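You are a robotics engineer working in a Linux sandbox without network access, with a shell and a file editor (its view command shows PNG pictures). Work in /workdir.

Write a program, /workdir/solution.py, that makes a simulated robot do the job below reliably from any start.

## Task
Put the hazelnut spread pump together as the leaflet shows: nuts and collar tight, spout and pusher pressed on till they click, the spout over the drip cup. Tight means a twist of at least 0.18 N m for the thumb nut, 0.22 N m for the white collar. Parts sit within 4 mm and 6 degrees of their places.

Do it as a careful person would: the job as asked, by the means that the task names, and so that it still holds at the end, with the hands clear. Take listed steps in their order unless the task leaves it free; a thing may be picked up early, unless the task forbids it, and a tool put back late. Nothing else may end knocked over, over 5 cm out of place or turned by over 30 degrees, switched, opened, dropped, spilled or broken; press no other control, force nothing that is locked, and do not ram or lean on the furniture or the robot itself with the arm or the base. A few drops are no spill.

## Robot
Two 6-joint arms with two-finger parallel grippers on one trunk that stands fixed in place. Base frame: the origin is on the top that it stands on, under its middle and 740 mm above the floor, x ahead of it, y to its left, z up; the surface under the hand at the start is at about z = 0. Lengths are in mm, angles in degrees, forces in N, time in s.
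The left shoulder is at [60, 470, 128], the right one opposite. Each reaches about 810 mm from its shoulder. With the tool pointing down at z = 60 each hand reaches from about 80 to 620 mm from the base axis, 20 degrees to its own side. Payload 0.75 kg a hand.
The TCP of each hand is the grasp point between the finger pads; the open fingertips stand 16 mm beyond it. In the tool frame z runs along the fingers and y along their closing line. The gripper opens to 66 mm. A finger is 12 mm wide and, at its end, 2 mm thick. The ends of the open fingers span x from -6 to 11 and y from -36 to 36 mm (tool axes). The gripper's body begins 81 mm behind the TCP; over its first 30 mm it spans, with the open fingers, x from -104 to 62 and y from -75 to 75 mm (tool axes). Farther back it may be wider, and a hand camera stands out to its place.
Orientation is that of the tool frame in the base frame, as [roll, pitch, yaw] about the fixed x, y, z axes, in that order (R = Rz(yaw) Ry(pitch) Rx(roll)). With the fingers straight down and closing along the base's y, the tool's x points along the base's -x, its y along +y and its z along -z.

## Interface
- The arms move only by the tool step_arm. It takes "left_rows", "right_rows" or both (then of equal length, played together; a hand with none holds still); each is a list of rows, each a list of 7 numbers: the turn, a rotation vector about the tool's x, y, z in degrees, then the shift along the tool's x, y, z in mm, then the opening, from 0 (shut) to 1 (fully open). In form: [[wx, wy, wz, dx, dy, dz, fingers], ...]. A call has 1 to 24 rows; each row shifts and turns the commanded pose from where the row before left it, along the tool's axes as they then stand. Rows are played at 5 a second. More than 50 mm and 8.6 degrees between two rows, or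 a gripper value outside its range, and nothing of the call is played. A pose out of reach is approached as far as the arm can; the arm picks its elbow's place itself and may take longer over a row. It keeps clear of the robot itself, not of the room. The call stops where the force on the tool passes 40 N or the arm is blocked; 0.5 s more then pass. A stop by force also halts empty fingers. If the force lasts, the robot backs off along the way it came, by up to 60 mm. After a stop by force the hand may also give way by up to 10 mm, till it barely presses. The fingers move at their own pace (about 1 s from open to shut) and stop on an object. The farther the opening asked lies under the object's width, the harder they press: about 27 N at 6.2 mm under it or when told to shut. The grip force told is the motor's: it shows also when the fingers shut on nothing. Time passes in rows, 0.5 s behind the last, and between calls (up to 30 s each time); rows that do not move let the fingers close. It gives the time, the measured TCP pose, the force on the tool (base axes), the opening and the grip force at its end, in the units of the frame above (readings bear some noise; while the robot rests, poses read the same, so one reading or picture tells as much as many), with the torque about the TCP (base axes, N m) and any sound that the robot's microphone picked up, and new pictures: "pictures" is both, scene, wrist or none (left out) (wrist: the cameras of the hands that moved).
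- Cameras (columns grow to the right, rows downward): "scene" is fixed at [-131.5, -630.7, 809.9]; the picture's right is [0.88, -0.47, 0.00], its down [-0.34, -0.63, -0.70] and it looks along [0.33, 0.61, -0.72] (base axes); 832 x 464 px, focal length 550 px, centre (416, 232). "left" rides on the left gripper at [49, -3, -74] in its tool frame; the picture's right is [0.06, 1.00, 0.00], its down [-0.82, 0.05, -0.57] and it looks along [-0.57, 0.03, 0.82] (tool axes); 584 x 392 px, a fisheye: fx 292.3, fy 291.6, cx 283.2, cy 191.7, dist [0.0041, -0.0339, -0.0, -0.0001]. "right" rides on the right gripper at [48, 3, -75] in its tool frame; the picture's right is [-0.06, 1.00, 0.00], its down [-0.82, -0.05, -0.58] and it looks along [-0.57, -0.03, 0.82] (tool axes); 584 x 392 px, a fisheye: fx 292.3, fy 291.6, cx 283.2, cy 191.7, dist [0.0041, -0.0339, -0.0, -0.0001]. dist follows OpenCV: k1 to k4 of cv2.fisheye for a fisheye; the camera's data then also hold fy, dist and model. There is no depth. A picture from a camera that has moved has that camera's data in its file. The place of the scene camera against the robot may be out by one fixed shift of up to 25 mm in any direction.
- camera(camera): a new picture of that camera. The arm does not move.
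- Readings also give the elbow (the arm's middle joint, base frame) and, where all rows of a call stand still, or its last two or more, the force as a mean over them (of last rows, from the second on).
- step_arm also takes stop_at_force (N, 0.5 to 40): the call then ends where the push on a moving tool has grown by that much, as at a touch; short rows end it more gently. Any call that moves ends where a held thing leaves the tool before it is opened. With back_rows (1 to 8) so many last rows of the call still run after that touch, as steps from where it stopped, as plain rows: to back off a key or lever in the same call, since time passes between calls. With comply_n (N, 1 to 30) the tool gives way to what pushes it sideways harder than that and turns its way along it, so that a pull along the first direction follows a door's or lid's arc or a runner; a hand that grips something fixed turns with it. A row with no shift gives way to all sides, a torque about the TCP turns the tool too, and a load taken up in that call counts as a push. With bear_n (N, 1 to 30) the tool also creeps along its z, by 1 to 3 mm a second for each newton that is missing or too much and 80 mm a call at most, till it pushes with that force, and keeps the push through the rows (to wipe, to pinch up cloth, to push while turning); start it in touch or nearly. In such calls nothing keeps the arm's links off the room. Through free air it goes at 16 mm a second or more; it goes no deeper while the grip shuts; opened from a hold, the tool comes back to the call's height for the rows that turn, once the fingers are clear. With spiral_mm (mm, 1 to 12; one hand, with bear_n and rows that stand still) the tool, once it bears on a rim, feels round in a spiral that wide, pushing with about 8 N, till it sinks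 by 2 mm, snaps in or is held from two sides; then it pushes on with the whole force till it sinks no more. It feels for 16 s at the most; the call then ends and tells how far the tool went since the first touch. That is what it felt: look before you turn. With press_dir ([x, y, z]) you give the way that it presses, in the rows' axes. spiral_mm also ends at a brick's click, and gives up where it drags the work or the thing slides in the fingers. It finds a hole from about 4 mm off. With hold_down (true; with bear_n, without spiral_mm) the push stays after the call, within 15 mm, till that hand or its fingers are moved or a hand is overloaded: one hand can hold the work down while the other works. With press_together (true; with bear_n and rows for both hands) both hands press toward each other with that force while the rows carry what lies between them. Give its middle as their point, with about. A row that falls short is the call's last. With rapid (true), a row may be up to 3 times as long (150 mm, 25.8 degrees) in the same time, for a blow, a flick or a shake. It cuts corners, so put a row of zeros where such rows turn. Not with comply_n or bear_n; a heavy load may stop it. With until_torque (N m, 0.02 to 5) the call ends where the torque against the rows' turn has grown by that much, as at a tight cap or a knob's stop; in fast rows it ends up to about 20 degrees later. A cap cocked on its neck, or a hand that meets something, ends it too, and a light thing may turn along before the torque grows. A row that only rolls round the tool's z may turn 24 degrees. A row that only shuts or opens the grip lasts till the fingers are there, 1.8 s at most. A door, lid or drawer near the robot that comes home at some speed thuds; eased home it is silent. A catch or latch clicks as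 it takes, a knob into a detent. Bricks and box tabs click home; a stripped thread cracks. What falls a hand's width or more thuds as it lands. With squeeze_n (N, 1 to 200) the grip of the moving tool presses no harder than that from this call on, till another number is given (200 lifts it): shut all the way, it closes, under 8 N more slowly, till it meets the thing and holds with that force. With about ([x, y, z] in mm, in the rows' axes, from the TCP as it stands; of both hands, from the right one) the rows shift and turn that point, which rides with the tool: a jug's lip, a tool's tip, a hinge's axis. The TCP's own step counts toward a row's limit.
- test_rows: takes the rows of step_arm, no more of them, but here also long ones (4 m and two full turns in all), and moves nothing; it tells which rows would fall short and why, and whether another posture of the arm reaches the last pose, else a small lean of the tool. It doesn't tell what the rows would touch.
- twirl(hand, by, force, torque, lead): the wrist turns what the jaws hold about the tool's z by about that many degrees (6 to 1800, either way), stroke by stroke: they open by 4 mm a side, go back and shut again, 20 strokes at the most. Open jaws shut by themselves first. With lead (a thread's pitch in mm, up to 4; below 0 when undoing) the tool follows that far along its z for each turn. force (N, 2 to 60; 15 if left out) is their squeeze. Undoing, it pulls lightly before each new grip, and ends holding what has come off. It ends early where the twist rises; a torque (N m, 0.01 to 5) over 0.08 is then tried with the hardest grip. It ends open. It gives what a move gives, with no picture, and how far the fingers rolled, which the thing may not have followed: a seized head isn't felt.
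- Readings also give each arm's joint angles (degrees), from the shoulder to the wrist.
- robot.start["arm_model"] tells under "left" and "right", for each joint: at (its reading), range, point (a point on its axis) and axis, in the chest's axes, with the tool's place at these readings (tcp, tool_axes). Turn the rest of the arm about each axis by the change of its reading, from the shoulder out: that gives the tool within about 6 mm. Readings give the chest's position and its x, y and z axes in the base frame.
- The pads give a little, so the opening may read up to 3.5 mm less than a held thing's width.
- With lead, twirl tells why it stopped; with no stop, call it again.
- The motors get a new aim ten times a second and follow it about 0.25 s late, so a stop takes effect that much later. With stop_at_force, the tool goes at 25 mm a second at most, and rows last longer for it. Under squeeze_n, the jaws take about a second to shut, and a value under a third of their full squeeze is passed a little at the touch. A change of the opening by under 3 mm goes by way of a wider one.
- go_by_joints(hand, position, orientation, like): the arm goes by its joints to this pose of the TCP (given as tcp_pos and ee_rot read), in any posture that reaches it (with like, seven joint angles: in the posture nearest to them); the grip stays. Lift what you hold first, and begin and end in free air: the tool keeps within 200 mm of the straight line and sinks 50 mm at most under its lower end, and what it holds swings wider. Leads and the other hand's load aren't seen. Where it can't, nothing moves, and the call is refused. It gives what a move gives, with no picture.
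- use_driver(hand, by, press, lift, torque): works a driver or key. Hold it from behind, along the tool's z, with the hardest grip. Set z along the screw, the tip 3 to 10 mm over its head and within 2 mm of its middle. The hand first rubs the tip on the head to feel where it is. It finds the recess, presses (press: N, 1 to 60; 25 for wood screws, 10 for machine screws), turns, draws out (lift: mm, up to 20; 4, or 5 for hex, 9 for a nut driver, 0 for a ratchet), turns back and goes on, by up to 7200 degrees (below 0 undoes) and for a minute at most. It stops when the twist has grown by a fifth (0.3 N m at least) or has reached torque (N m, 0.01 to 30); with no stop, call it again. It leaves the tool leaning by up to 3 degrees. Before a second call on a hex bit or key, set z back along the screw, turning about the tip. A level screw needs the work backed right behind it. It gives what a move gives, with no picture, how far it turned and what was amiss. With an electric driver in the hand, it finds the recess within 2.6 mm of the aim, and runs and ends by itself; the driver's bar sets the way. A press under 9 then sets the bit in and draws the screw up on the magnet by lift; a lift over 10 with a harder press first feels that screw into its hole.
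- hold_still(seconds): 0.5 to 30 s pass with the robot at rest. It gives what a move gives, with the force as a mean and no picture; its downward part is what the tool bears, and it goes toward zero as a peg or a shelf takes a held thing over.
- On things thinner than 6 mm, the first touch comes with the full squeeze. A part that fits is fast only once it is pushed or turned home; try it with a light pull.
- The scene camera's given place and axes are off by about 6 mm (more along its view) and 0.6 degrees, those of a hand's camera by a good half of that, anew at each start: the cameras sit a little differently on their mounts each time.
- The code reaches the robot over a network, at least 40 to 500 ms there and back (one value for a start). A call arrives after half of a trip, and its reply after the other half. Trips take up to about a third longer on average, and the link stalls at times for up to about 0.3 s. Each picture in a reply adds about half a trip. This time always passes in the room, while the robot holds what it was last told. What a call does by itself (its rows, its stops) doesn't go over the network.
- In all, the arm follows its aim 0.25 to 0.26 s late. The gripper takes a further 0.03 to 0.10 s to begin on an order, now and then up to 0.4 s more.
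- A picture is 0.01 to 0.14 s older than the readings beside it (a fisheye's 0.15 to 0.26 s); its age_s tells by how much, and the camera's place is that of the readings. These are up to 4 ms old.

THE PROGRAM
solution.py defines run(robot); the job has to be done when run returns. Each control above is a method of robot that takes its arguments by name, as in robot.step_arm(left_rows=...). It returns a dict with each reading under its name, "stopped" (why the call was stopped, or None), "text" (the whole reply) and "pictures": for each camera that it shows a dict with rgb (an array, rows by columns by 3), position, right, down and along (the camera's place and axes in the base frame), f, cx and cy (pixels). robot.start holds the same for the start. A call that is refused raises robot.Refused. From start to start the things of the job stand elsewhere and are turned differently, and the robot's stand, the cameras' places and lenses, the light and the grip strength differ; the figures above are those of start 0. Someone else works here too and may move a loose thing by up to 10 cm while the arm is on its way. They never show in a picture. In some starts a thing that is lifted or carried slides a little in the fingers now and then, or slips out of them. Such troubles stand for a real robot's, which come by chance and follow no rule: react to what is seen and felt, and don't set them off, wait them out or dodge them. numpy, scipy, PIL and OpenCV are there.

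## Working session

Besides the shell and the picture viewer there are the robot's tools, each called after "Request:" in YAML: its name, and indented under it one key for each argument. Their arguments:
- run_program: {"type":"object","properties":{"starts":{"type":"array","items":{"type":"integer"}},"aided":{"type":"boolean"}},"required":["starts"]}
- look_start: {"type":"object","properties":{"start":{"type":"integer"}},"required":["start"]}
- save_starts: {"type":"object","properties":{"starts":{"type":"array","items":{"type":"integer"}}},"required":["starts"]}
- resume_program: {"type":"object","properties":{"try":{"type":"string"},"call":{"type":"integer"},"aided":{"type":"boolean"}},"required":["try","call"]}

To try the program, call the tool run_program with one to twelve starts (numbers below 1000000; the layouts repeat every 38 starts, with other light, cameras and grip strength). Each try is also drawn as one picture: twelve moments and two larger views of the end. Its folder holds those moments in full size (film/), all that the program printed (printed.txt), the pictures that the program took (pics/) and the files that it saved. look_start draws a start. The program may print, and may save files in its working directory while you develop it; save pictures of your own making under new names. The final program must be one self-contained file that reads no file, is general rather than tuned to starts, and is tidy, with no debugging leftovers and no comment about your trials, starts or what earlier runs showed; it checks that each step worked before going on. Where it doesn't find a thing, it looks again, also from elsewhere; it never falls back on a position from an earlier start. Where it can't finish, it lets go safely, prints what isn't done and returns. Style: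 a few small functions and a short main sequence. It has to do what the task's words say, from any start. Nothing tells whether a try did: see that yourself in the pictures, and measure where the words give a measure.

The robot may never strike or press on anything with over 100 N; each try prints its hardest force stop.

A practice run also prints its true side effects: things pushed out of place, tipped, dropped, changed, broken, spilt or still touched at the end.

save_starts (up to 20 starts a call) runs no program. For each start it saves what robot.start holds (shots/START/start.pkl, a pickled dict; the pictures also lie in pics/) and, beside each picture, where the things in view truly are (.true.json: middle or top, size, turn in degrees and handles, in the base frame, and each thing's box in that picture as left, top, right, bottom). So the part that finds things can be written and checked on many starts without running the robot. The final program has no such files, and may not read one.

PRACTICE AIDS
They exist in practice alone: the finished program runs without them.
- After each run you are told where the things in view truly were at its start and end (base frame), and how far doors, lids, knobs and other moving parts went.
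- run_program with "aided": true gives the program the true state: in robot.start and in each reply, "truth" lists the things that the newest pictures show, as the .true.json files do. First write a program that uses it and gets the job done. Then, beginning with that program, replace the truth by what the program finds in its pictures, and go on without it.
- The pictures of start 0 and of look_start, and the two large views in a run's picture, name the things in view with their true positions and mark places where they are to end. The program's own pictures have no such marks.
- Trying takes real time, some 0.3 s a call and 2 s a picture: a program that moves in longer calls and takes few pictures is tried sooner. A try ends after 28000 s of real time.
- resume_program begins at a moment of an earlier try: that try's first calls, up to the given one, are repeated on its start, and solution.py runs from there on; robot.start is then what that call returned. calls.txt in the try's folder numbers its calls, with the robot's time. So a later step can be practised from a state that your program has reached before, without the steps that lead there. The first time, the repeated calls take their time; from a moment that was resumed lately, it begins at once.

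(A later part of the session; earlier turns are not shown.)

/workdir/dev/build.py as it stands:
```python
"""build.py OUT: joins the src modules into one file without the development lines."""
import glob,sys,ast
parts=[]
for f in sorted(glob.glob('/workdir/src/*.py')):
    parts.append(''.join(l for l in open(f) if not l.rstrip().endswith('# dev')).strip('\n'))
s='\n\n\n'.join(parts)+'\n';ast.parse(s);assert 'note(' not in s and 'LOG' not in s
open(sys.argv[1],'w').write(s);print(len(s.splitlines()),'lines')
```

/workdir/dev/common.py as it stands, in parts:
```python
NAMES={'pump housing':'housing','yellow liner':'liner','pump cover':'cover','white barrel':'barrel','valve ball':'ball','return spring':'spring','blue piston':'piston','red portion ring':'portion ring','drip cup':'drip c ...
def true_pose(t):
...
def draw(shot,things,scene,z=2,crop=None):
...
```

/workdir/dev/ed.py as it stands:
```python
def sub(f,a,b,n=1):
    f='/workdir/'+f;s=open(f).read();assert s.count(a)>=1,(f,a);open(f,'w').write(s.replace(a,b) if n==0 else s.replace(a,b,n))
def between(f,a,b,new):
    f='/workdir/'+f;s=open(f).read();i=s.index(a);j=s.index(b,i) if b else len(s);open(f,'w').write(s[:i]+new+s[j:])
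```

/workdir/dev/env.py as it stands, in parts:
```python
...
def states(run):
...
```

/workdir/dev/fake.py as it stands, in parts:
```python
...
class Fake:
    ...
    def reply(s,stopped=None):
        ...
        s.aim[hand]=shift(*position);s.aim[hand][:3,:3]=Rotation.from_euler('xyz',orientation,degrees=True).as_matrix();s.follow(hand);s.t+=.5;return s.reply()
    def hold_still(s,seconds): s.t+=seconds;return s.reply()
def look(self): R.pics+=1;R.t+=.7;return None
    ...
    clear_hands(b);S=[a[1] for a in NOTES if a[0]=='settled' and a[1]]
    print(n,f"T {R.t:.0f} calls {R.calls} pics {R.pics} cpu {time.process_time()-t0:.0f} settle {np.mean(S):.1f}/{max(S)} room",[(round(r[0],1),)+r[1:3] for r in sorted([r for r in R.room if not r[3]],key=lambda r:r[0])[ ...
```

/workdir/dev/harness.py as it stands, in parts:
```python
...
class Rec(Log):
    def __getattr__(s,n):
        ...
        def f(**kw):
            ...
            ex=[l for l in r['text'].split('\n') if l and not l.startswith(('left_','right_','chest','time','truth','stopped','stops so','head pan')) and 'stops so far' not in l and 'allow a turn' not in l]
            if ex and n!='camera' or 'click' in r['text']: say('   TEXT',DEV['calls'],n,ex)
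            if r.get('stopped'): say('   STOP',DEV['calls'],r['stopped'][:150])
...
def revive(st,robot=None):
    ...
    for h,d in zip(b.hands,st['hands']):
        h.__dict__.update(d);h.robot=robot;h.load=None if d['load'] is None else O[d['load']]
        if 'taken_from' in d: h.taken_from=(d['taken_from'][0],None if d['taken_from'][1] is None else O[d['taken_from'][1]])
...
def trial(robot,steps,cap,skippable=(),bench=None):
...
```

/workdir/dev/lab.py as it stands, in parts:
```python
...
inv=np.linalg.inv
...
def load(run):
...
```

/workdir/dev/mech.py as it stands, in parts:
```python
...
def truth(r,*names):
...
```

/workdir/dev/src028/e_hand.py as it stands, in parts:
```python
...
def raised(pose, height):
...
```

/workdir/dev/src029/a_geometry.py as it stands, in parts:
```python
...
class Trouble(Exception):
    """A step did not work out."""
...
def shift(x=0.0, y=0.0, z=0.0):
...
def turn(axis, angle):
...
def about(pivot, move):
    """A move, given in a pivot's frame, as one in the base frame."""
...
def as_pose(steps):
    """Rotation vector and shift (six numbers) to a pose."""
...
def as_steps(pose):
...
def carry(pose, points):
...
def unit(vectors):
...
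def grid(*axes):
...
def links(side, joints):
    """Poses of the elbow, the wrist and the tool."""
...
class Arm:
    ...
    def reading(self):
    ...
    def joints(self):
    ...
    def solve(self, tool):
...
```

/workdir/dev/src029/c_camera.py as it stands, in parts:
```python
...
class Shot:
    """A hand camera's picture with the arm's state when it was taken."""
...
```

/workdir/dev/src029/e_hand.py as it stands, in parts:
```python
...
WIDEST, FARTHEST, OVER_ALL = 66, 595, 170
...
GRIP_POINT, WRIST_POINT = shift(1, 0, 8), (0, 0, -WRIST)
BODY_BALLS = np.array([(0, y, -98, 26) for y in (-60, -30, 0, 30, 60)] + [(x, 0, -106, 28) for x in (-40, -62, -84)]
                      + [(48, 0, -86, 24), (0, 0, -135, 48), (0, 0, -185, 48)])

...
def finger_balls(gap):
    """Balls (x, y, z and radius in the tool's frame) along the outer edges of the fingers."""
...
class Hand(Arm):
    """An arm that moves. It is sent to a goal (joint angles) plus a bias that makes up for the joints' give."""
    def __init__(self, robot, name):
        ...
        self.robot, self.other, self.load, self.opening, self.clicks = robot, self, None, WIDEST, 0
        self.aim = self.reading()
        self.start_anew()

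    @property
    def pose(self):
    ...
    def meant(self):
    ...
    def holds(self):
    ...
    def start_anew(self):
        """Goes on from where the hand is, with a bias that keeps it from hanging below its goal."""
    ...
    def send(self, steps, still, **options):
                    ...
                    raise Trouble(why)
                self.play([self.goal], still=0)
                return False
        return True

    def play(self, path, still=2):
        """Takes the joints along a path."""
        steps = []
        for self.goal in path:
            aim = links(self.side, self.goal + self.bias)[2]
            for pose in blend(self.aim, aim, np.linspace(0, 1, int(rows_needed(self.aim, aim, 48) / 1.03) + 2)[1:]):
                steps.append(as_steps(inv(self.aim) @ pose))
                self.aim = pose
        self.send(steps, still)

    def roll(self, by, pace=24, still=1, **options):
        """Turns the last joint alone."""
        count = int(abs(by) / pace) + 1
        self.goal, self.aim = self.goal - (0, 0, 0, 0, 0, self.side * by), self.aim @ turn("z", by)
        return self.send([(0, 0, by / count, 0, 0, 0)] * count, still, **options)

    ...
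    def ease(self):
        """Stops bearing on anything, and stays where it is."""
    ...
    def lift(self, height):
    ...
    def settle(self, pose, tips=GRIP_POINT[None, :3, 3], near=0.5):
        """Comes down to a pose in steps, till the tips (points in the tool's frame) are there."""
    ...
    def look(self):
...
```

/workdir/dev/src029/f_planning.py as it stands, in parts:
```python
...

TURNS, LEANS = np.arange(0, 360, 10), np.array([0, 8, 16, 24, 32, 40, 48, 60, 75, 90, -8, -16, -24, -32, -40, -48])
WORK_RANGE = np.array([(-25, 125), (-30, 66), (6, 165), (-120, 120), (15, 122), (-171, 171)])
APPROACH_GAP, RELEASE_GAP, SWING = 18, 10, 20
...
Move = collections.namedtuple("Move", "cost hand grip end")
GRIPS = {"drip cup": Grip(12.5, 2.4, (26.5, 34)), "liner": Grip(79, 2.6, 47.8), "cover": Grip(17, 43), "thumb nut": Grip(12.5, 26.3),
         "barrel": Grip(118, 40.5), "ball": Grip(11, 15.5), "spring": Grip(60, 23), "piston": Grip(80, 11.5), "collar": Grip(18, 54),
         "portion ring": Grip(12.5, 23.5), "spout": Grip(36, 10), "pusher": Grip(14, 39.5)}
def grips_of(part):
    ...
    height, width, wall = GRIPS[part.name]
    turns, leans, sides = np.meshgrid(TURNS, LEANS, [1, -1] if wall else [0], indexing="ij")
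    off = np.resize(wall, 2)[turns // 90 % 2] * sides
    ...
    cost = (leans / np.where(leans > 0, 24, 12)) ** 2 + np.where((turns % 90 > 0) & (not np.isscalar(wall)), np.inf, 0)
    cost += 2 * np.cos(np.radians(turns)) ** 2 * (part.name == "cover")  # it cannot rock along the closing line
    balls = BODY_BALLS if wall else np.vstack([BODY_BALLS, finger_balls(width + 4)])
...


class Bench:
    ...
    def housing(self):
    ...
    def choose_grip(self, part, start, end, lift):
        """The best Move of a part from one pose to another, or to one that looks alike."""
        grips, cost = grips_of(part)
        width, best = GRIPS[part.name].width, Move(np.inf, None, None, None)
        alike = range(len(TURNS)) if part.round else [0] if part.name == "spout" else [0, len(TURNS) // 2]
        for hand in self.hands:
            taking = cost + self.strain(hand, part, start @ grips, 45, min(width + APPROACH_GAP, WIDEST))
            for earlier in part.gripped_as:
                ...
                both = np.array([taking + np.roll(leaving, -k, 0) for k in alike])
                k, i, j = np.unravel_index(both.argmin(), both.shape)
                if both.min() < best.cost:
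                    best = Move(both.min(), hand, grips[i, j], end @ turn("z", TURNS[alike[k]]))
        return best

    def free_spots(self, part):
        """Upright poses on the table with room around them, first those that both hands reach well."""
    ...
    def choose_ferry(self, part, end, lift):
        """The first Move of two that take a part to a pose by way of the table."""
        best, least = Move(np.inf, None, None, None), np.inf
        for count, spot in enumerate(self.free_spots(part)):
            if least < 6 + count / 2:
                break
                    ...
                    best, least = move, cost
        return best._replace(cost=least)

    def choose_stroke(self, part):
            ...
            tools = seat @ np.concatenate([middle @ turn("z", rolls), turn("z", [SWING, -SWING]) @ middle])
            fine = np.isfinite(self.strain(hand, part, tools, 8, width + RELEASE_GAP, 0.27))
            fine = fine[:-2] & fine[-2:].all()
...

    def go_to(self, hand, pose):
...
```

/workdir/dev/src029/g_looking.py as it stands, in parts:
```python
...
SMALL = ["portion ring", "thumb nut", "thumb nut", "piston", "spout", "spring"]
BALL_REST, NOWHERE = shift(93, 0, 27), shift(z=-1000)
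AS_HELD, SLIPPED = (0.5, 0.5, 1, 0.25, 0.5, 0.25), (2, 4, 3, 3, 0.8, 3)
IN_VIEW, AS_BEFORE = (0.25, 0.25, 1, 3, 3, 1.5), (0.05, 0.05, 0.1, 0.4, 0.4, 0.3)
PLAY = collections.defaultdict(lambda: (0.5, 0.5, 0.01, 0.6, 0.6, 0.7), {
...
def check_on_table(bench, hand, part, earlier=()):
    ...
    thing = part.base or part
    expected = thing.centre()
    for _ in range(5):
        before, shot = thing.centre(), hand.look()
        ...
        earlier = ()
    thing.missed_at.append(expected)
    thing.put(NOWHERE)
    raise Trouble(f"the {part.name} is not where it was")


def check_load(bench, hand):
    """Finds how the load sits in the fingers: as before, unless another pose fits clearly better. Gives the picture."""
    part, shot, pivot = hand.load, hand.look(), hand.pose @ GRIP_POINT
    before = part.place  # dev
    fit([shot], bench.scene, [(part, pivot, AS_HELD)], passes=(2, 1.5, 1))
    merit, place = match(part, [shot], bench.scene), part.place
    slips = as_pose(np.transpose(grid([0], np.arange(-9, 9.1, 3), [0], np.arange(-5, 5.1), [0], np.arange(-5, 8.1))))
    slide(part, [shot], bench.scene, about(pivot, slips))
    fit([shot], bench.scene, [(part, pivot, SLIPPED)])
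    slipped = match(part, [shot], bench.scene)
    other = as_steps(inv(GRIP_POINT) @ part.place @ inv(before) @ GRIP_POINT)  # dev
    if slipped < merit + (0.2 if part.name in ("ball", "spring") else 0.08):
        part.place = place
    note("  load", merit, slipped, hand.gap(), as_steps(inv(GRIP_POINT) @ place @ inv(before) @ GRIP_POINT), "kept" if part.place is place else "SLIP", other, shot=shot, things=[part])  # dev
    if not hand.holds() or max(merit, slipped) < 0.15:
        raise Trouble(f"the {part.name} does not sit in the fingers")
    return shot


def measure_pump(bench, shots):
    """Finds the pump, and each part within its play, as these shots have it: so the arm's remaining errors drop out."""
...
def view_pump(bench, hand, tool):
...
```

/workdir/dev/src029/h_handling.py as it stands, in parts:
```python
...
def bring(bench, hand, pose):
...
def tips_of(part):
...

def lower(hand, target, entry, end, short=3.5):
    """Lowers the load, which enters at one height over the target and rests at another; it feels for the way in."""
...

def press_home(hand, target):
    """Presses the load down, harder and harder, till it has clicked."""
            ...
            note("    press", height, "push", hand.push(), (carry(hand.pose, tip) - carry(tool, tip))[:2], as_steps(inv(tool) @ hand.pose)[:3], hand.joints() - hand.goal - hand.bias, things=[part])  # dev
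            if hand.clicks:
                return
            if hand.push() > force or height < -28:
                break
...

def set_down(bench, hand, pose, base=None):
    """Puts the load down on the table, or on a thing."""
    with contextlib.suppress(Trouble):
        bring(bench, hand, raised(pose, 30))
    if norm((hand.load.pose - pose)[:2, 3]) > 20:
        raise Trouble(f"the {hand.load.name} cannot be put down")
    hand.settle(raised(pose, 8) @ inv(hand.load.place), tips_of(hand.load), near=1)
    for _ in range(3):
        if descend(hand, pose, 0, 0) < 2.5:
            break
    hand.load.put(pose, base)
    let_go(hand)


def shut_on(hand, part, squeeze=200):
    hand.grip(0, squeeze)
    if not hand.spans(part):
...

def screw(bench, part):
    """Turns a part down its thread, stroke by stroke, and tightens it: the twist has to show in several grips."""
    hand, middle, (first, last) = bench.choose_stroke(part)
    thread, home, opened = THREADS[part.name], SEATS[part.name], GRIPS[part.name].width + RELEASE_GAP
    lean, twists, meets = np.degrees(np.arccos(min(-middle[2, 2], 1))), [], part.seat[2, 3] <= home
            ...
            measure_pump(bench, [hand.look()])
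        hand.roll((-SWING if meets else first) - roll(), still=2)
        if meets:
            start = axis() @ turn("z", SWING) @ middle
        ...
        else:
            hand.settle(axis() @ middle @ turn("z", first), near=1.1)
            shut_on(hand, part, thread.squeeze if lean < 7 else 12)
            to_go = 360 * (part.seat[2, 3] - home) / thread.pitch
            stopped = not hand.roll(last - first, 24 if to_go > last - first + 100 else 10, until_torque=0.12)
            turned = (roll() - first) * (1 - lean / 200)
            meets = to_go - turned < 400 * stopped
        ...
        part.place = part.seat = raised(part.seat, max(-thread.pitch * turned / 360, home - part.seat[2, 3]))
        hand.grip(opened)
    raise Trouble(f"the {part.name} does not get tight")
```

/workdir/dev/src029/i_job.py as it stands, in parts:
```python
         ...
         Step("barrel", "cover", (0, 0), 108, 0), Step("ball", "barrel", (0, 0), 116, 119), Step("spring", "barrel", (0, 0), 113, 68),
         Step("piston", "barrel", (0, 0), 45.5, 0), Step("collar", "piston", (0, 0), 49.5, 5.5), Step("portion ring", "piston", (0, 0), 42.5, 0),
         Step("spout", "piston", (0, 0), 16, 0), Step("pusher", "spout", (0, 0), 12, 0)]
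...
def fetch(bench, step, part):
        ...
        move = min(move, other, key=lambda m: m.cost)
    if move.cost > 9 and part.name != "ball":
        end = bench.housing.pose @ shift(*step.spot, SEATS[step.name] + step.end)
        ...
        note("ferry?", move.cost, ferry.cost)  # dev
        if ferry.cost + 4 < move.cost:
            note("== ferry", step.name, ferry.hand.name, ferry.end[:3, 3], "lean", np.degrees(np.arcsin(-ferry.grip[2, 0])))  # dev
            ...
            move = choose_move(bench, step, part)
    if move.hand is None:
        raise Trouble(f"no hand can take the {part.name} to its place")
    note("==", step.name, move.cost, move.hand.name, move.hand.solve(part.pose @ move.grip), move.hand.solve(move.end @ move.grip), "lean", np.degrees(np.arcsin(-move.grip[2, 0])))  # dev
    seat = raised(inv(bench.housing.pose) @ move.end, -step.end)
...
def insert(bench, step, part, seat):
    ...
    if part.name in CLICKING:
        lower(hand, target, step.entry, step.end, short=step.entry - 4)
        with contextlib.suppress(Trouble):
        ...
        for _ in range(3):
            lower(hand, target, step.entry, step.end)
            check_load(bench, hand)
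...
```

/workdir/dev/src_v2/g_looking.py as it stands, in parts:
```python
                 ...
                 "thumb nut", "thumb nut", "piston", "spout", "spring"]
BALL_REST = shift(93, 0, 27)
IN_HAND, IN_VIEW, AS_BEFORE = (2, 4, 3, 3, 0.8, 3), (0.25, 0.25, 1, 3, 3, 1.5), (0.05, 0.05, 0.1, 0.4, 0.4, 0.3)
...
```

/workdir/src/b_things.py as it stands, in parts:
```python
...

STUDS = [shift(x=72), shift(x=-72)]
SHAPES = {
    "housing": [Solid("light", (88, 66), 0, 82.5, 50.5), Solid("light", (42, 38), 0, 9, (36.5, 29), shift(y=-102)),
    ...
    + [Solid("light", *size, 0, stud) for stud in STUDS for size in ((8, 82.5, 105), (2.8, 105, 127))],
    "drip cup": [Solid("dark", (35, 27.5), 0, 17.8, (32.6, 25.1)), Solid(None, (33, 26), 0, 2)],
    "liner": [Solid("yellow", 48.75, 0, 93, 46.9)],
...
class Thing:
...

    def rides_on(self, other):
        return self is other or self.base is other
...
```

```bash
cd /workdir/dev; python3 - <<'E'
from ed import *
# hand
sub('src/e_hand.py','''BODY_BALLS = np.array([(0, y, -98, 26) for y in (-60, -30, 0, 30, 60)] + [(x, 0, -106, 28) for x in (-40, -62, -84)]
                      + [(48, 0, -86, 24), (0, 0, -135, 48), (0, 0, -185, 48)])''',
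'''BODY_BALLS = np.array([(x, y, -98, 26) for x in (0, -20) for y in (-60, -30, 0, 30, 60)] + [(x, 0, -106, 28) for x in (-40, -62, -84)]
                      + [(48, 0, -86, 24), (0, 0, -135, 48), (0, 0, -185, 48)])''')
sub('src/e_hand.py','''        self.aim = self.reading()
        self.start_anew()
''','''        self.aim, self.allowed = self.reading(), {}
        self.start_anew()
''')
sub('src/e_hand.py','''                self.play([self.goal], still=0)
                return False
        return True
''','''                self.play([self.goal], still=0)
                return False
            if "would meet" in self.reply["text"]:
                self.aim, self.goal = self.reading(), self.joints()
                raise Trouble("the arm comes too near the robot itself")
        return True

    def may_reach(self, pose, gap):
        """Whether the robot lets the hand come down to a pose; close to the arm's own foot, it is asked."""
        out, key = (pose[:3, 3] - self.shoulder) * (1, 1, 0), pose.round(2).tobytes()
        if norm(out) < 200 and key not in self.allowed:
            above, there = self.solve(raised(shift(*-unit(out)) @ pose, np.array([150, 0])))[0]
            path = [self.aim, *links(self.side, np.vstack([np.linspace(self.goal, above, 12)[1:], there]))[2]]
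            rows = [[*map(float, as_steps(inv(a) @ b)), gap / WIDEST] for a, b in zip(path, path[1:])]
            answer = self.robot.test_rows(**{self.name + "_rows": rows})["text"]
            note("    ask", norm(out), np.degrees(np.arcsin(pose[:2, 2] @ unit(out)[:2])), np.degrees(np.arcsin(pose[:2, 1] @ unit(out)[:2])), answer[:150])  # dev
            self.allowed[key] = not re.search("no clear posture|would meet", answer)
        return self.allowed.get(key, True)
''')
# planning
sub('src/f_planning.py','''TURNS, LEANS = np.arange(0, 360, 10), np.array([0, 8, 16, 24, 32, 40, 48, 60, 75, 90, -8, -16, -24, -32, -40, -48])
''','''TURNS = np.arange(0, 360, 10)
LEANS = np.array([(lean, 0) for lean in (*range(-48, 49, 8), 60, 75, 90)]  # each with how far the hand keeps short of the part
                 + [(lean, short) for lean in (-48, -32, 32, 48) for short in (4, 8, 12)])
''')
between('src/f_planning.py','''    turns, leans, sides = np.meshgrid''','''    cost += 2 * np.cos''','''    turns, ways, sides = np.meshgrid(TURNS, range(len(LEANS)), [1, -1] if wall else [0], indexing="ij")
    (leans, short), off = np.moveaxis(LEANS[ways], -1, 0), np.resize(wall, 2)[turns // 90 % 2] * sides
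    poses = (turn("z", turns) @ shift(-np.sign(leans) * short, off, height + np.minimum(abs(leans), 40) / 20)
             @ turn("y", 180 - leans) @ shift(z=-3.5 * (leans > 50)) @ inv(GRIP_POINT))
    cost = (leans / np.where(leans > 0, 24, 12)) ** 2 + np.where((turns % 90 > 0) & (not np.isscalar(wall)), np.inf, 0)
    cost += np.where((short > 0) & (not 20 < width < 30), np.inf, 4 * short)
''')
sub('src/f_planning.py','''        width, best = GRIPS[part.name].width, Move(np.inf, None, None, None)
''','''        width, best = GRIPS[part.name].width, Move(np.inf, None, None, None)
        opened = min(width + APPROACH_GAP, WIDEST)
''')
sub('src/f_planning.py','''start @ grips, 45, min(width + APPROACH_GAP, WIDEST))''','''start @ grips, 45, opened)''')
between('src/f_planning.py','''                k, i, j = np.unravel_index''','''        return best

    def free_spots''','''                while both.min() < best.cost:
                    k, i, j = np.unravel_index(both.argmin(), both.shape)
                    if hand.may_reach(start @ grips[i, j], opened):
                        best = Move(both.min(), hand, grips[i, j], end @ turn("z", TURNS[alike[k]]))
                    both[:, i, j] = np.inf
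''')
sub('src/f_planning.py','''        """The first Move of two that take a part to a pose by way of the table."""''','''        """The first Move of two that take a part to a pose by way of the table, where an awkward grip matters less."""''')
between('src/f_planning.py','''            if least < 6 + count / 2:''','''        return best._replace''','''            if least < 5 + count / 2:
                break
            if (move := self.choose_grip(part, part.pose, spot, 45)).cost / 2 < least:
                if (cost := 2 + move.cost / 2 + self.choose_grip(part, spot, end, lift).cost) < least:
                    best, least = move, cost
''')
sub('src/f_planning.py','''width + RELEASE_GAP, 0.27))''','''width + RELEASE_GAP, min(0.27, 9 / width)))''')
# looking
between('src/g_looking.py','def check_load','def measure_pump','''def check_load(bench, hand):
    """Finds how the load sits in the fingers: as before, unless another pose fits better by enough. Gives the picture."""
    part, shot, pivot, before, fits = hand.load, hand.look(), hand.pose @ GRIP_POINT, hand.load.place, []
    for spread, slips in ((AS_HELD, None), (SLIPPED, None), (SLIPPED, SLIPS)):
        part.place = before
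        if slips is not None:
            slide(part, [shot], bench.scene, about(pivot, slips))
        fit([shot], bench.scene, [(part, pivot, spread)], passes=(2, 1.5, 1) if spread is AS_HELD else (4, 2.5, 1.5, 1))
        change = as_steps(inv(GRIP_POINT) @ part.place @ inv(before) @ GRIP_POINT)
        doubt = (0.02 * (spread is SLIPPED) + 0.015 * norm(change)) * (2 if part.name in ("ball", "spring") else 1)
        fits.append((match(part, [shot], bench.scene), doubt, part.place))
    merit, _, part.place = max(fits, key=lambda f: f[0] - f[1])
    note("  load", np.array([f[0] for f in fits]).round(2).tolist(), hand.gap(), "kept" if part.place is fits[0][2] else "SLIP", as_steps(inv(GRIP_POINT) @ part.place @ inv(before) @ GRIP_POINT), shot=shot, things=[part])  # dev
    if not hand.holds() or merit < 0.15:
        raise Trouble(f"the {part.name} does not sit in the fingers")
    return shot


''')
sub('src/g_looking.py','''IN_VIEW, AS_BEFORE =''','''SLIPS = as_pose(np.transpose(grid([0], np.arange(-9, 9.1, 3), [0], np.arange(-5, 5.1), [0], np.arange(-5, 8.1))))
IN_VIEW, AS_BEFORE =''')
E
cat > t_load.py <<'E'
"""Replays check_load over the pump and after taking; compares with the truth."""
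import os;os.makedirs('/tmp/smoke',exist_ok=True);os.chdir('/tmp/smoke')
exec(open('/workdir/dev/harness.py').read())
DEV['out']=open('/dev/null','w');Hand.call=lambda *a,**k: None
def note(*a,**k): pass
def vec(s): return np.array(s.split(),float)
def sts(run):
    f=open(run+'/states.pkl','rb')
    while True:
        try: yield pickle.load(f)
        except EOFError: return
def cases(run):
    f=run+'/loads.pkl'
    if os.path.exists(f): return pickle.load(open(f,'rb'))
    L=load(run);S={s['n']:s for s in sts(run)};out=[];first=True
    for l in open(run+'/log.txt'):
        if ' on table ' in l: first=True
        if m:=re.search(r'<(\d+)> +load \S+ \S+ \S+ \[(.*?)\] (kept|SLIP) \[(.*?)\]',l):
            n=int(m[1]);st=S[n];M=as_pose(vec(m[4] if m[3]=='SLIP' else m[2]))
            out.append(dict(st=st,M=GRIP_POINT@M@inv(GRIP_POINT),first=first,pic=L[st['call']][2]['pictures'][st['hand']],over=S[n+1] if n+1 in S and 'over' in S[n+1]['tag'] else None));first=False
    pickle.dump(out,open(f,'wb'));return out
D=collections.defaultdict(list);names=sys.argv[2].split(',') if len(sys.argv)>2 else None
for run in sorted(glob.glob(f'/workdir/runs/{sys.argv[1]}*')):
    for c in cases(run):
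        st=c['st'];i=[d for d in st['hands'] if d['name']==st['hand']][0]['load']
        if names and st['scene'][i-2][0] not in names: continue
        b=revive(st);h=[x for x in b.hands if x.name==st['hand']][0];p=h.load;old=p.place
        if c['first']: cur=inv(c['M'])@old;done=False
        if done: continue
        p.place=cur;Hand.look=lambda s: Shot(s,c['pic'])
        try: check_load(b,h)
        except Trouble as e: print(run[-2:],e)
        cur=p.place
        if c['over']:
            done=True;H=[x for x in c['over']['scene'] if x[0]=='housing'][0][2];T=st['truth'];Ht=[t for t in T if 'housing' in t['name']];X=[x for x in T if NAMES.get(x['name'])==p.name]
            if not X or not Ht: continue
            x=max(X,key=lambda x:x['centre'][2]);r=[]
            for p.place in (old,cur):
                d=carry(inv(H),p.centre())-carry(inv(true_pose(Ht[0])),x['centre']);r+=[np.hypot(*d[:2]),abs(d[2]),abs(np.degrees(np.arccos(min(1,p.pose[2,2])))-x['tilt'])]
            D[p.name].append(r)
for k,v in D.items():
    v=np.array(v);print(f'{k:13}',len(v),'old',v[:,:3].mean(0).round(1),v[:,:3].max(0).round(1),'new',v[:,3:].mean(0).round(1),v[:,3:].max(0).round(1))
E
OMP_NUM_THREADS=1 timeout 550 python3 t_load.py 029
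```

```text
53 the thumb nut does not sit in the fingers
drip cup      13 old [1.1 1.3 2.6] [2.  3.  8.6] new [1.4 1.5 2.9] [2.4 6.4 8.2]
liner         12 old [0.9 0.8 0.3] [2.1 2.5 1. ] new [0.9 0.7 0.4] [2.  2.3 1.5]
cover         12 old [0.7 1.4 0.3] [1.3 2.1 0.7] new [0.7 1.4 0.3] [1.3 2.1 0.7]
thumb nut     24 old [1.2 0.8 0.6] [2.6 1.7 2.6] new [1.3 0.7 1.1] [3.1 1.3 2.8]
barrel        12 old [1.1 1.2 0.4] [2.7 2.3 0.8] new [1.  1.1 0.4] [2.4 2.3 0.8]
ball          12 old [1.3 1.2 5.5] [ 3.   3.1 39.5] new [1.5 1.5 4.3] [ 2.5  2.3 37.3]
spring        11 old [0.8 0.7 0.4] [1.8 1.6 1.6] new [0.7 1.  0.5] [1.6 2.7 1.4]
piston        12 old [1.  0.8 0.3] [1.9 2.1 0.5] new [0.9 0.7 0.7] [1.7 1.6 2. ]
collar        11 old [1.  0.7 0.4] [2.  1.3 1. ] new [1.2 0.8 0.6] [2.  1.3 1.8]
portion ring  8 old [0.8 0.6 0.9] [1.5 1.4 2. ] new [1.  0.6 1. ] [1.5 1.4 1.7]
spout         8 old [1.6 1.3 1.1] [2.4 3.1 3.6] new [1.5 1.4 1.1] [2.  3.  3.7]
pusher        8 old [2.2 2.2 0.3] [11.   4.1  0.6] new [1.2 2.  0.8] [1.8 2.9 1.7]
```

```bash
cd /workdir/dev; python3 - <<'E'
from ed import *
sub('src/g_looking.py','(0.02 * (spread is SLIPPED) + 0.015 * norm(change))','(0.045 * (spread is SLIPPED) + 0.012 * norm(change))')
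sub('dev/t_load.py','''            D[p.name].append(r)''','''            D[p.name].append(r)
            if names: print(run[-2:],np.round(r,1),x['tilt']);sh=Shot(h,c['pic']);cv2.imwrite(f'/tmp/smoke/l{len(D[p.name]):02d}.png',draw(sh,[p],b.scene,2,(p.centre(),560)))''')
E
rm -f /tmp/smoke/l*.png; OMP_NUM_THREADS=1 timeout 550 python3 t_load.py 029 "drip cup"; python3 - <<'E'
import cv2,glob,numpy as np
I=[cv2.resize(cv2.imread(f),(420,420),interpolation=cv2.INTER_AREA) for f in sorted(glob.glob('/tmp/smoke/l*.png'))[:12]]
I=[(255*(i/255.)**.6).astype(np.uint8) for i in I]
cv2.imwrite('/tmp/a.png',np.vstack([np.hstack(I[k:k+4]) for k in (0,4,8)]))
E
```

```text
39 [1.  0.3 7.  1.3 0.7 4.2] 9
42 [0.8 2.3 6.5 1.1 1.2 0.1] 2
44 [0.9 1.1 2.3 0.7 6.4 3.7] 2
45 [2.  1.9 0.2 1.  1.3 1.8] 3
45 [1.2 1.4 0.1 0.8 0.2 2. ] 3
47 [1.1 1.4 0.1 1.8 0.9 2.7] 3
48 [1.8 1.  3.  2.2 0.3 2.5] 6
53 [1.4 1.1 1.2 0.9 1.2 0.8] 4
57 [1.1 1.5 2.6 1.9 0.5 8.2] 1
65 [1.1 3.  8.6 1.4 0.9 1.4] 2
67 [1.  1.4 1.6 1.5 6.3 0.5] 3
72 [0.9 0.3 0.5 1.2 1.6 1.5] 2
75 [0.3 0.4 0.6 0.9 0.6 3.2] 1
drip cup      13 old [1.1 1.3 2.6] [2.  3.  8.6] new [1.3 1.7 2.5] [2.2 6.4 8.2]
```

View /tmp/a.png

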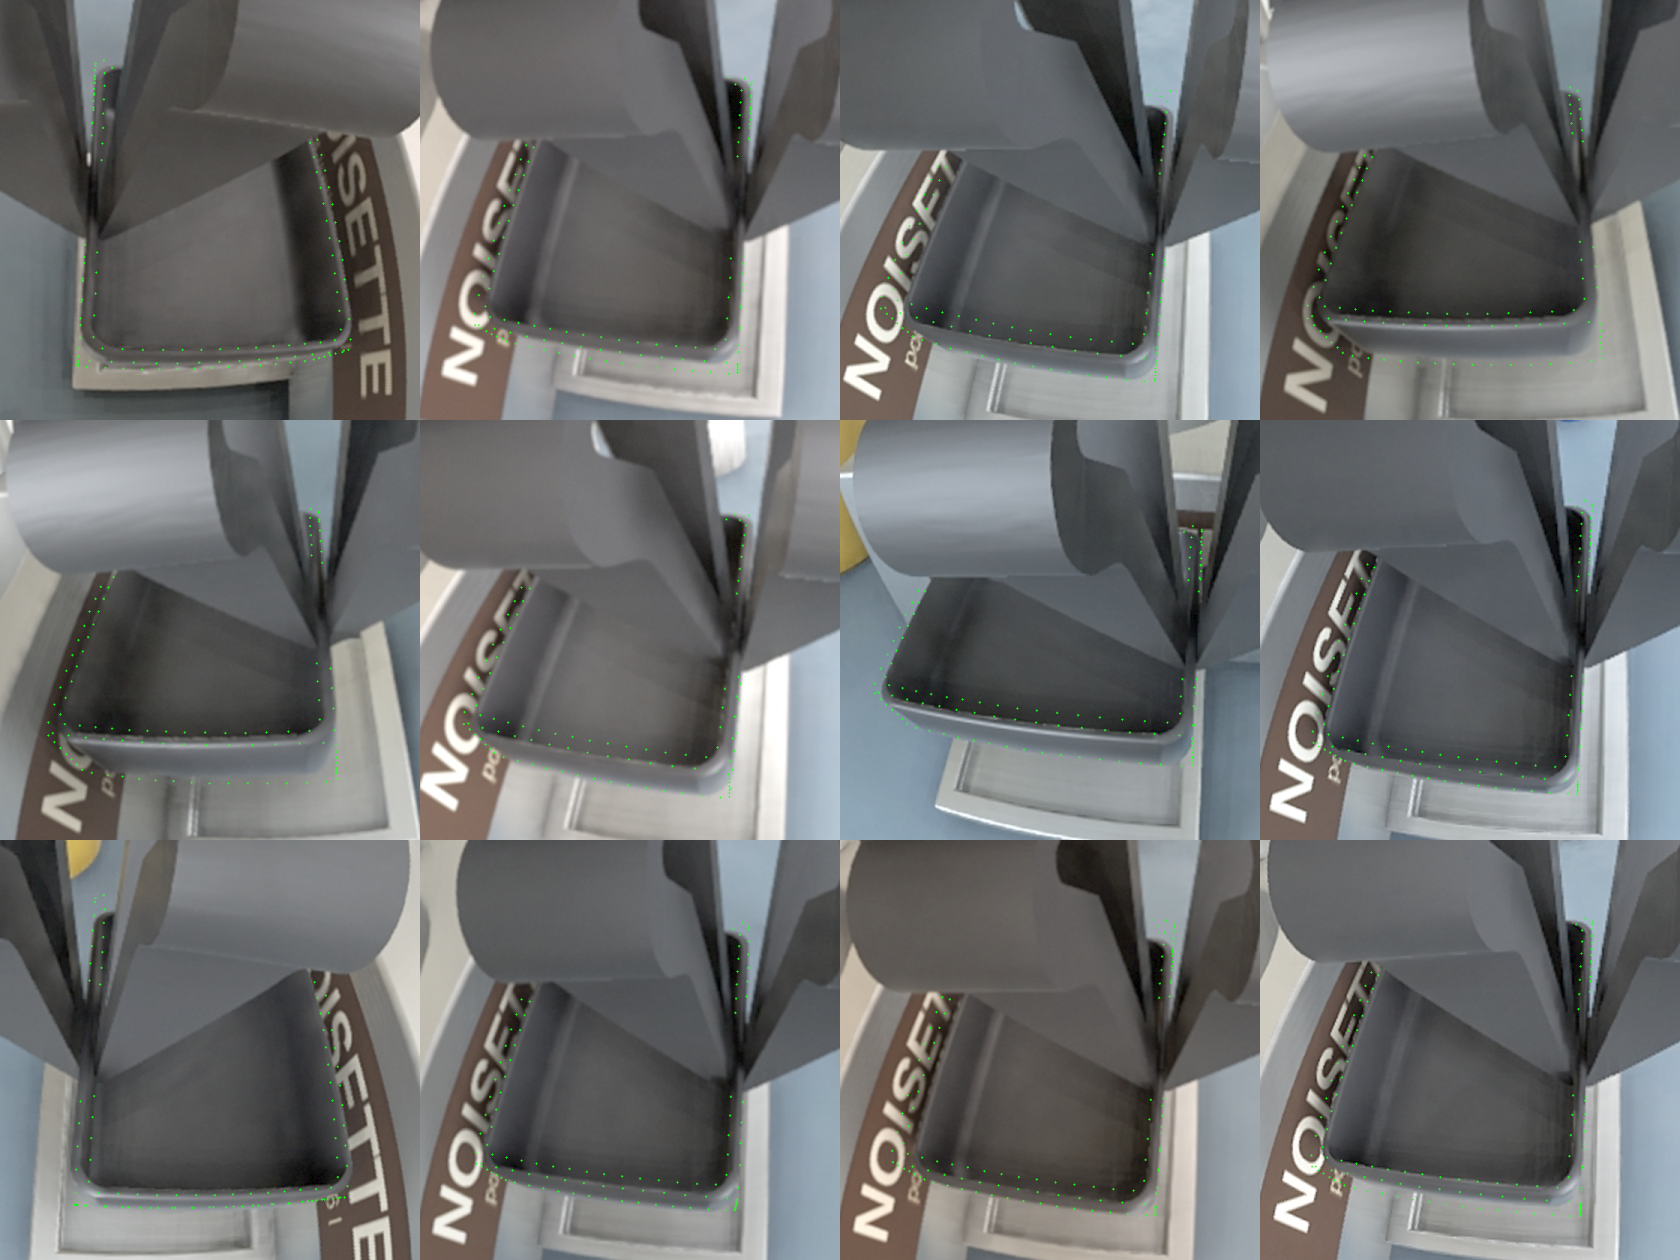

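```bash
cd /workdir/dev; cp ../src/b_things.py /tmp/b.py; cp ../src/g_looking.py /tmp/g.py
for m in '(35, 27.5), 0, 17.8, (32.6, 25.1)), Solid(None, (33, 26), 0, 2)' '(34, 26.2), 0, 17.8)' '(34.3, 26.8), 0, 17.8, (32.6, 25.1)), Solid(None, (33, 26), 0, 2)' '(33, 25.5), 0, 17.8)'; do for k in 1 2 4; do
cp /tmp/b.py ../src/b_things.py; cp /tmp/g.py ../src/g_looking.py
python3 - "$m" $k <<'E'
from ed import *
import sys
sub('src/b_things.py','(35, 27.5), 0, 17.8, (32.6, 25.1)), Solid(None, (33, 26), 0, 2)',sys.argv[1])
sub('src/g_looking.py','(2 if part.name in ("ball", "spring") else 1)',sys.argv[2])
E
echo "$m $k" | cut -c1-42; OMP_NUM_THREADS=1 python3 t_load.py 029 "drip cup" | tail -1; done; done; cp /tmp/b.py ../src/b_things.py; cp /tmp/g.py ../src/g_looking.py
```

```text
(35, 27.5), 0, 17.8, (32.6, 25.1)), Solid(
drip cup      13 old [1.1 1.3 2.6] [2.  3.  8.6] new [1.3 1.7 2.5] [2.2 6.4 8.2]
(35, 27.5), 0, 17.8, (32.6, 25.1)), Solid(
drip cup      13 old [1.1 1.3 2.6] [2.  3.  8.6] new [1.3 1.8 1.4] [2.7 6.3 2.8]
(35, 27.5), 0, 17.8, (32.6, 25.1)), Solid(
drip cup      13 old [1.1 1.3 2.6] [2.  3.  8.6] new [1.1 2.2 1.2] [2.2 6.3 2.5]
(34, 26.2), 0, 17.8) 1
drip cup      13 old [1.1 1.3 2.6] [2.  3.  8.6] new [1.2 2.  1.4] [2.4 7.  3.9]
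(34, 26.2), 0, 17.8) 2
drip cup      13 old [1.1 1.3 2.6] [2.  3.  8.6] new [1.1 1.9 0.9] [2.4 6.3 2.3]
(34, 26.2), 0, 17.8) 4
drip cup      13 old [1.1 1.3 2.6] [2.  3.  8.6] new [1.1 2.1 1.2] [2.4 6.3 2.1]
(34.3, 26.8), 0, 17.8, (32.6, 25.1)), Soli
drip cup      13 old [1.1 1.3 2.6] [2.  3.  8.6] new [1.  1.8 1.6] [1.8 7.2 6.1]
(34.3, 26.8), 0, 17.8, (32.6, 25.1)), Soli
drip cup      13 old [1.1 1.3 2.6] [2.  3.  8.6] new [0.9 2.  1.4] [1.6 6.4 2.3]
(34.3, 26.8), 0, 17.8, (32.6, 25.1)), Soli
drip cup      13 old [1.1 1.3 2.6] [2.  3.  8.6] new [0.9 2.2 1.3] [1.8 6.4 2.2]
(33, 25.5), 0, 17.8) 1
drip cup      13 old [1.1 1.3 2.6] [2.  3.  8.6] new [1.1 1.2 2.2] [2.7 3.2 6.8]
(33, 25.5), 0, 17.8) 2
drip cup      13 old [1.1 1.3 2.6] [2.  3.  8.6] new [1.  2.1 1.5] [1.7 8.9 4.9]
(33, 25.5), 0, 17.8) 4
drip cup      13 old [1.1 1.3 2.6] [2.  3.  8.6] new [1.1 1.9 1.1] [1.8 6.3 2. ]
```

```bash
cd /workdir/dev; python3 - <<'E'
from ed import *
sub('src/b_things.py','(35, 27.5), 0, 17.8, (32.6, 25.1)), Solid(None, (33, 26), 0, 2)','(34, 26.2), 0, 17.8)')
between('src/g_looking.py','''        change = as_steps(inv(GRIP_POINT)''','''        fits.append''','''        change = as_steps(about(shift(*-pivot[:3, 3]), part.pose @ inv(hand.pose @ before)))
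        change[5] = max(change[5], -0.25 * change[5])  # sliding down is the likeliest
        doubt = 0.045 * (spread is SLIPPED) + norm(change) * (0.03 if part.name in ("drip cup", "ball", "spring") else 0.014)
''')
E
OMP_NUM_THREADS=1 timeout 550 python3 t_load.py 029;  OMP_NUM_THREADS=1 python3 t_load.py 029 "drip cup"
```

```text
53 the thumb nut does not sit in the fingers
drip cup      13 old [1.1 1.3 2.6] [2.  3.  8.6] new [1.2 1.5 1.5] [2.4 4.3 3.9]
liner         12 old [0.9 0.8 0.3] [2.1 2.5 1. ] new [0.9 0.7 0.4] [2.  2.3 1.5]
cover         12 old [0.7 1.4 0.3] [1.3 2.1 0.7] new [0.7 1.4 0.3] [1.3 2.1 0.7]
thumb nut     24 old [1.2 0.8 0.6] [2.6 1.7 2.6] new [1.3 0.8 0.7] [2.6 1.7 2.5]
barrel        12 old [1.1 1.2 0.4] [2.7 2.3 0.8] new [1.1 1.2 0.4] [2.6 2.3 0.8]
ball          12 old [1.3 1.2 5.5] [ 3.   3.1 39.5] new [1.4 1.5 4.3] [ 2.5  2.3 37.3]
spring        11 old [0.8 0.7 0.4] [1.8 1.6 1.6] new [0.7 1.  0.5] [1.4 2.7 1.4]
piston        12 old [1.  0.8 0.3] [1.9 2.1 0.5] new [1.  0.6 0.4] [1.9 1.4 1.5]
collar        11 old [1.  0.7 0.4] [2.  1.3 1. ] new [1.1 0.7 0.6] [2.  1.3 1.8]
portion ring  8 old [0.8 0.6 0.9] [1.5 1.4 2. ] new [0.9 0.5 0.9] [1.5 1.4 1.7]
spout         8 old [1.6 1.3 1.1] [2.4 3.1 3.6] new [1.7 1.5 1.2] [3.2 3.  3.7]
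pusher        8 old [2.2 2.2 0.3] [11.   4.1  0.6] new [1.2 1.9 0.8] [1.8 2.9 1.7]
39 [1.  0.3 7.  2.4 2.7 1.6] 9
42 [0.8 2.3 6.5 0.9 1.  0.3] 2
44 [0.9 1.1 2.3 1.9 0.5 3.2] 2
45 [2.  1.9 0.2 1.4 1.2 1.6] 3
45 [1.2 1.4 0.1 1.2 1.2 0. ] 3
47 [1.1 1.4 0.1 0.7 0.8 0.5] 3
48 [1.8 1.  3.  1.4 0.4 1. ] 6
53 [1.4 1.1 1.2 1.2 1.4 1.1] 4
57 [1.1 1.5 2.6 1.3 1.4 3.8] 1
65 [1.1 3.  8.6 0.8 0.6 0.4] 2
67 [1.  1.4 1.6 0.8 4.3 1.1] 3
72 [0.9 0.3 0.5 1.2 0.4 1.1] 2
75 [0.3 0.4 0.6 0.9 3.  3.9] 1
drip cup      13 old [1.1 1.3 2.6] [2.  3.  8.6] new [1.2 1.5 1.5] [2.4 4.3 3.9]
```

```bash
cd /workdir/dev; python3 - <<'E'
from ed import *
between('src/h_handling.py','def lower(','def press_home','''def lower(bench, hand, target, entry, end, short=3.5):
    """Lowers the load, which enters at one height over the target and rests at another; it feels for the way in."""
    part, to_camera = hand.load, unit(hand.pose[:3, 0] * (1, 1, 0))
    for count, (aside, radius) in enumerate(SEARCH):
        shifted = shift(*aside * to_camera) @ target
        if outside := part.pose[2, 3] - target[2, 3] > entry - 10:
            if count:
                hand.lift(15)
                check_load(bench, hand)
            hand.settle(raised(shifted, entry + 5) @ inv(part.place), tips_of(part))
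        if descend(hand, shifted, entry, end) < end + short and abs(entry - end) > 2.5:
            return
        off = (carry(shifted @ inv(part.place), tips_of(part)) - carry(hand.pose, tips_of(part))).mean(0) * (1, 1, 0)
        note("   feel", aside, radius, off)  # dev
        feel_round(hand, radius, off * (outside and norm(off) < 4))
        if descend(hand, shifted, entry, end) < end + short:
            return
        hand.ease()
    raise Trouble(f"the {part.name} does not go in")


''')
sub('src/h_handling.py','''            if hand.clicks:
                return
''','''            if hand.clicks or not hand.holds():
                return
''')
between('src/h_handling.py','def set_down(','def shut_on','''def set_down(bench, hand, pose, base=None):
    """Puts the load down on the table, or on a thing."""
    part = hand.load
    with contextlib.suppress(Trouble):
        bring(bench, hand, raised(pose, 30))
    if norm((part.pose - pose)[:2, 3]) < 20:
        with contextlib.suppress(Trouble):
            hand.settle(raised(pose, 8) @ inv(part.place), tips_of(part), near=1)
            any(descend(hand, pose, 0, 0) < 2.5 for _ in range(3))
    if norm((part.pose - pose)[:3, 3]) > 20:
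        raise Trouble(f"the {part.name} cannot be put down")
    part.put(pose, base)
    let_go(hand)


''')
sub('src/h_handling.py','''        hand.roll((-SWING if meets else first) - roll(), still=2)
''','''        begin = -SWING if meets else first if count else 0
        hand.roll(begin - roll(), still=2)
''')
sub('src/h_handling.py','''middle @ turn("z", first), near=1.1)''','''middle @ turn("z", begin), near=1.1)''')
sub('src/h_handling.py','''hand.roll(last - first, 24 if to_go > last - first + 100 else 10, until_torque=0.12)
            turned = (roll() - first) * (1 - lean / 200)''','''hand.roll(last - begin, 24 if count and to_go > last - begin + 100 else 10, until_torque=0.12)
            turned = (roll() - begin) * (1 - lean / 200)''')
sub('src/h_handling.py','''        hand.grip(opened)
    raise Trouble(f"the {part.name} does not get tight")''','''        hand.grip(opened)
        if norm((hand.pose - axis() @ middle)[:2, 3]) > 4:
            hand.lift(25)
    raise Trouble(f"the {part.name} does not get tight")


def point_spout(bench, spout):
    """Turns the spout, with the piston, till it points over the middle of the drip cup."""
    for _ in range(2):
        _, hand, grip, _ = bench.choose_grip(spout, spout.pose, bench.housing.pose @ spout.seat, 25)
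        if hand is None:
            return
        view_pump(bench, hand, spout.pose @ grip)
        note("  spout", as_steps(spout.place), things=[spout])  # dev
        if abs(off := as_steps(spout.place)[2]) < 2.2:
            return
        hand.opening = GRIPS[spout.name].width + APPROACH_GAP
        bench.go_to(hand, raised(spout.pose @ grip, 25))
        hand.settle(spout.pose @ grip, near=0.8)
        shut_on(hand, spout)
        hand.play([hand.solve(about(spout.pose, turn("z", -off)) @ hand.meant())[0]], still=3)
        let_go(hand)
''')
sub('src/i_job.py','''        lower(hand, target, step.entry, step.end, short''','''        lower(bench, hand, target, step.entry, step.end, short''')
sub('src/i_job.py','''            lower(hand, target, step.entry, step.end)''','''            lower(bench, hand, target, step.entry, step.end)''')
sub('src/i_job.py','49.5, 5.5','47, 5.5')
sub('src/i_job.py','if move.cost > 9 and','if move.cost > 5.5 and')
sub('src/i_job.py','if ferry.cost + 4 < move.cost:','if ferry.cost < move.cost:')
sub('src/i_job.py','''    if move.hand is None:
''','''    if move.hand is None:
        part.miss()
''')
sub('src/i_job.py','''        screw(bench, part)
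''','''        screw(bench, part)
    if part.name == "spout":
        point_spout(bench, part)
''')
sub('src/b_things.py','''    def rides_on(self''','''    def miss(self):
        """It is not where it was taken to be: that spot counts for less when it is looked for again."""
        self.missed_at.append(self.centre())
        self.put(NOWHERE)

    def rides_on(self''')
sub('src/b_things.py','''STUDS = [shift(x=72), shift(x=-72)]
''','''STUDS, NOWHERE = [shift(x=72), shift(x=-72)], shift(z=-1000)
''')
sub('src/g_looking.py','BALL_REST, NOWHERE = shift(93, 0, 27), shift(z=-1000)','BALL_REST = shift(93, 0, 27)')
sub('src/g_looking.py','''    expected = thing.centre()
''','''    expected = thing.place
''')
sub('src/g_looking.py','''    thing.missed_at.append(expected)
    thing.put(NOWHERE)
''','''    thing.put(expected)
    thing.miss()
''')
sub('dev/fake.py','''    def hold_still(''','''    def test_rows(s,**kw):
        (k,rows),=kw.items();h=k[:-5];P=s.aim[h];s.asked=getattr(s,'asked',0)+1
        for row in rows: P=P@as_pose(row[:6])
        balls=np.vstack([finger_balls(45),BODY_BALLS]);S=Solid('dark',118,-50,70)
        return dict(text='would meet' if (S.distance(carry(P,balls[:,:3])-(60,470*SIDES[h],0))-balls[:,3]).min()<0 else 'ok')
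    def hold_still(''')
sub('dev/fake.py','''pics {R.pics}''','''pics {R.pics} asked {getattr(R,'asked',0)}''')
sub('dev/harness.py',"if ex and n!='camera' or","if ex and n not in('camera','test_rows') or")
sub('dev/harness.py',"h.__dict__.update(d);","h.allowed={};h.__dict__.update(d);")
E
grep -n "collar" ../src/i_job.py | head -5; OMP_NUM_THREADS=1 python3 fake.py 9,4,27 2>&1 | cut -c1-600
```

```text
6:         "collar": 121, "portion ring": 149, "spout": 177.5, "pusher": 203}
7:THREADS = {"thumb nut": Thread(1, 0.18, 200, 5), "collar": Thread(2.7, 0.22, 16, 2.5)}
12:         Step("piston", "barrel", (0, 0), 45.5, 0), Step("collar", "piston", (0, 0), 47, 5.5), Step("portion ring", "piston", (0, 0), 42.5, 0),
9 T 1384 calls 723 pics 145 asked 45 cpu 82 settle 3.1/7 room [] | drip 1.7l8 61s | line 1.1l0 61s | cove 0.9l0 61s | thum 1.6l16 sr-150:150/0 200s | thum 1.0l0 sl-150:150/0 181s | barr 1.7r24 77s | ball 2.5r16 49s | spri 1.2l8 70s | pist 1.4r24 69s | coll 1.2r16 sl-150:150/0 138s | port 1.3l8 FERRY 128s | spou 3.4r24 101s | push 2.5r24 75s
4 T 1344 calls 708 pics 145 asked 1 cpu 45 settle 3.5/8 room [] | drip 2.0l0 69s | line 2.2l16 67s | cove 3.5l24 74s | thum 4.1l32 sr-150:150/0 177s | thum 0.9l8 sl-150:150/0 183s | barr 1.9r24 76s | ball 2.5r16 46s | spri 3.2r24 67s | pist 1.4r24 64s | coll 1.5r16 FERRY sr-150:150/3 193s | port 2.0r16 62s | spou 2.6r24 88s | push 2.5r24 65s
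27 T 1321 calls 687 pics 145 asked 5 cpu 39 settle 2.9/5 room [] | drip 1.7l0 69s | line 1.1l0 62s | cove 0.8l0 60s | thum 1.0l8 sl-150:150/0 178s | thum 1.1l8 FERRY sl-150:150/0 214s | barr 5.0r40 76s | ball 4.2r32 47s | spri 0.6l0 67s | pist 2.8l32 62s | coll 2.8l32 sl-150:150/0 131s | port 5.4r48 74s | spou 4.8r40 99s | push 4.5r40 70s
```

```bash
cd /workdir/dev; python3 - <<'E'
from ed import *
sub('src/h_handling.py','''< end + short and abs(entry - end) > 2.5:
''','''< end + short and part.name != "drip cup":  # its height tells too little
''')
E
cd ..; python3 dev/build.py /tmp/sol.py; cat > solution.py <<'E'
exec(open('/workdir/dev/harness.py').read())
ATTEMPTS=3
def run(robot): trial(robot,range(13),2300,(0,1,3,4,6,7,10))
E
cd dev; OMP_NUM_THREADS=1 python3 fake.py 10 2>&1 | cut -c1-600
```

```text
1527 lines
10 T 1562 calls 865 pics 156 asked 5 cpu 32 settle 3.1/10 room [] | drip 2.6l8 74s | line 2.1l16 65s | cove 2.5l16 62s | thum 3.2l32 sl-40:40/24 300s | thum 4.9l32 sl-150:150/0 197s | barr 2.5l32 75s | ball 8.3r48 60s | spri 2.0l24 68s | pist 2.0l24 63s | coll 1.9l24 sl-50:50/12 156s | port 2.5l24 FERRY 116s | spou 3.2l32 FERRY 148s | push 2.5l32 64s
```

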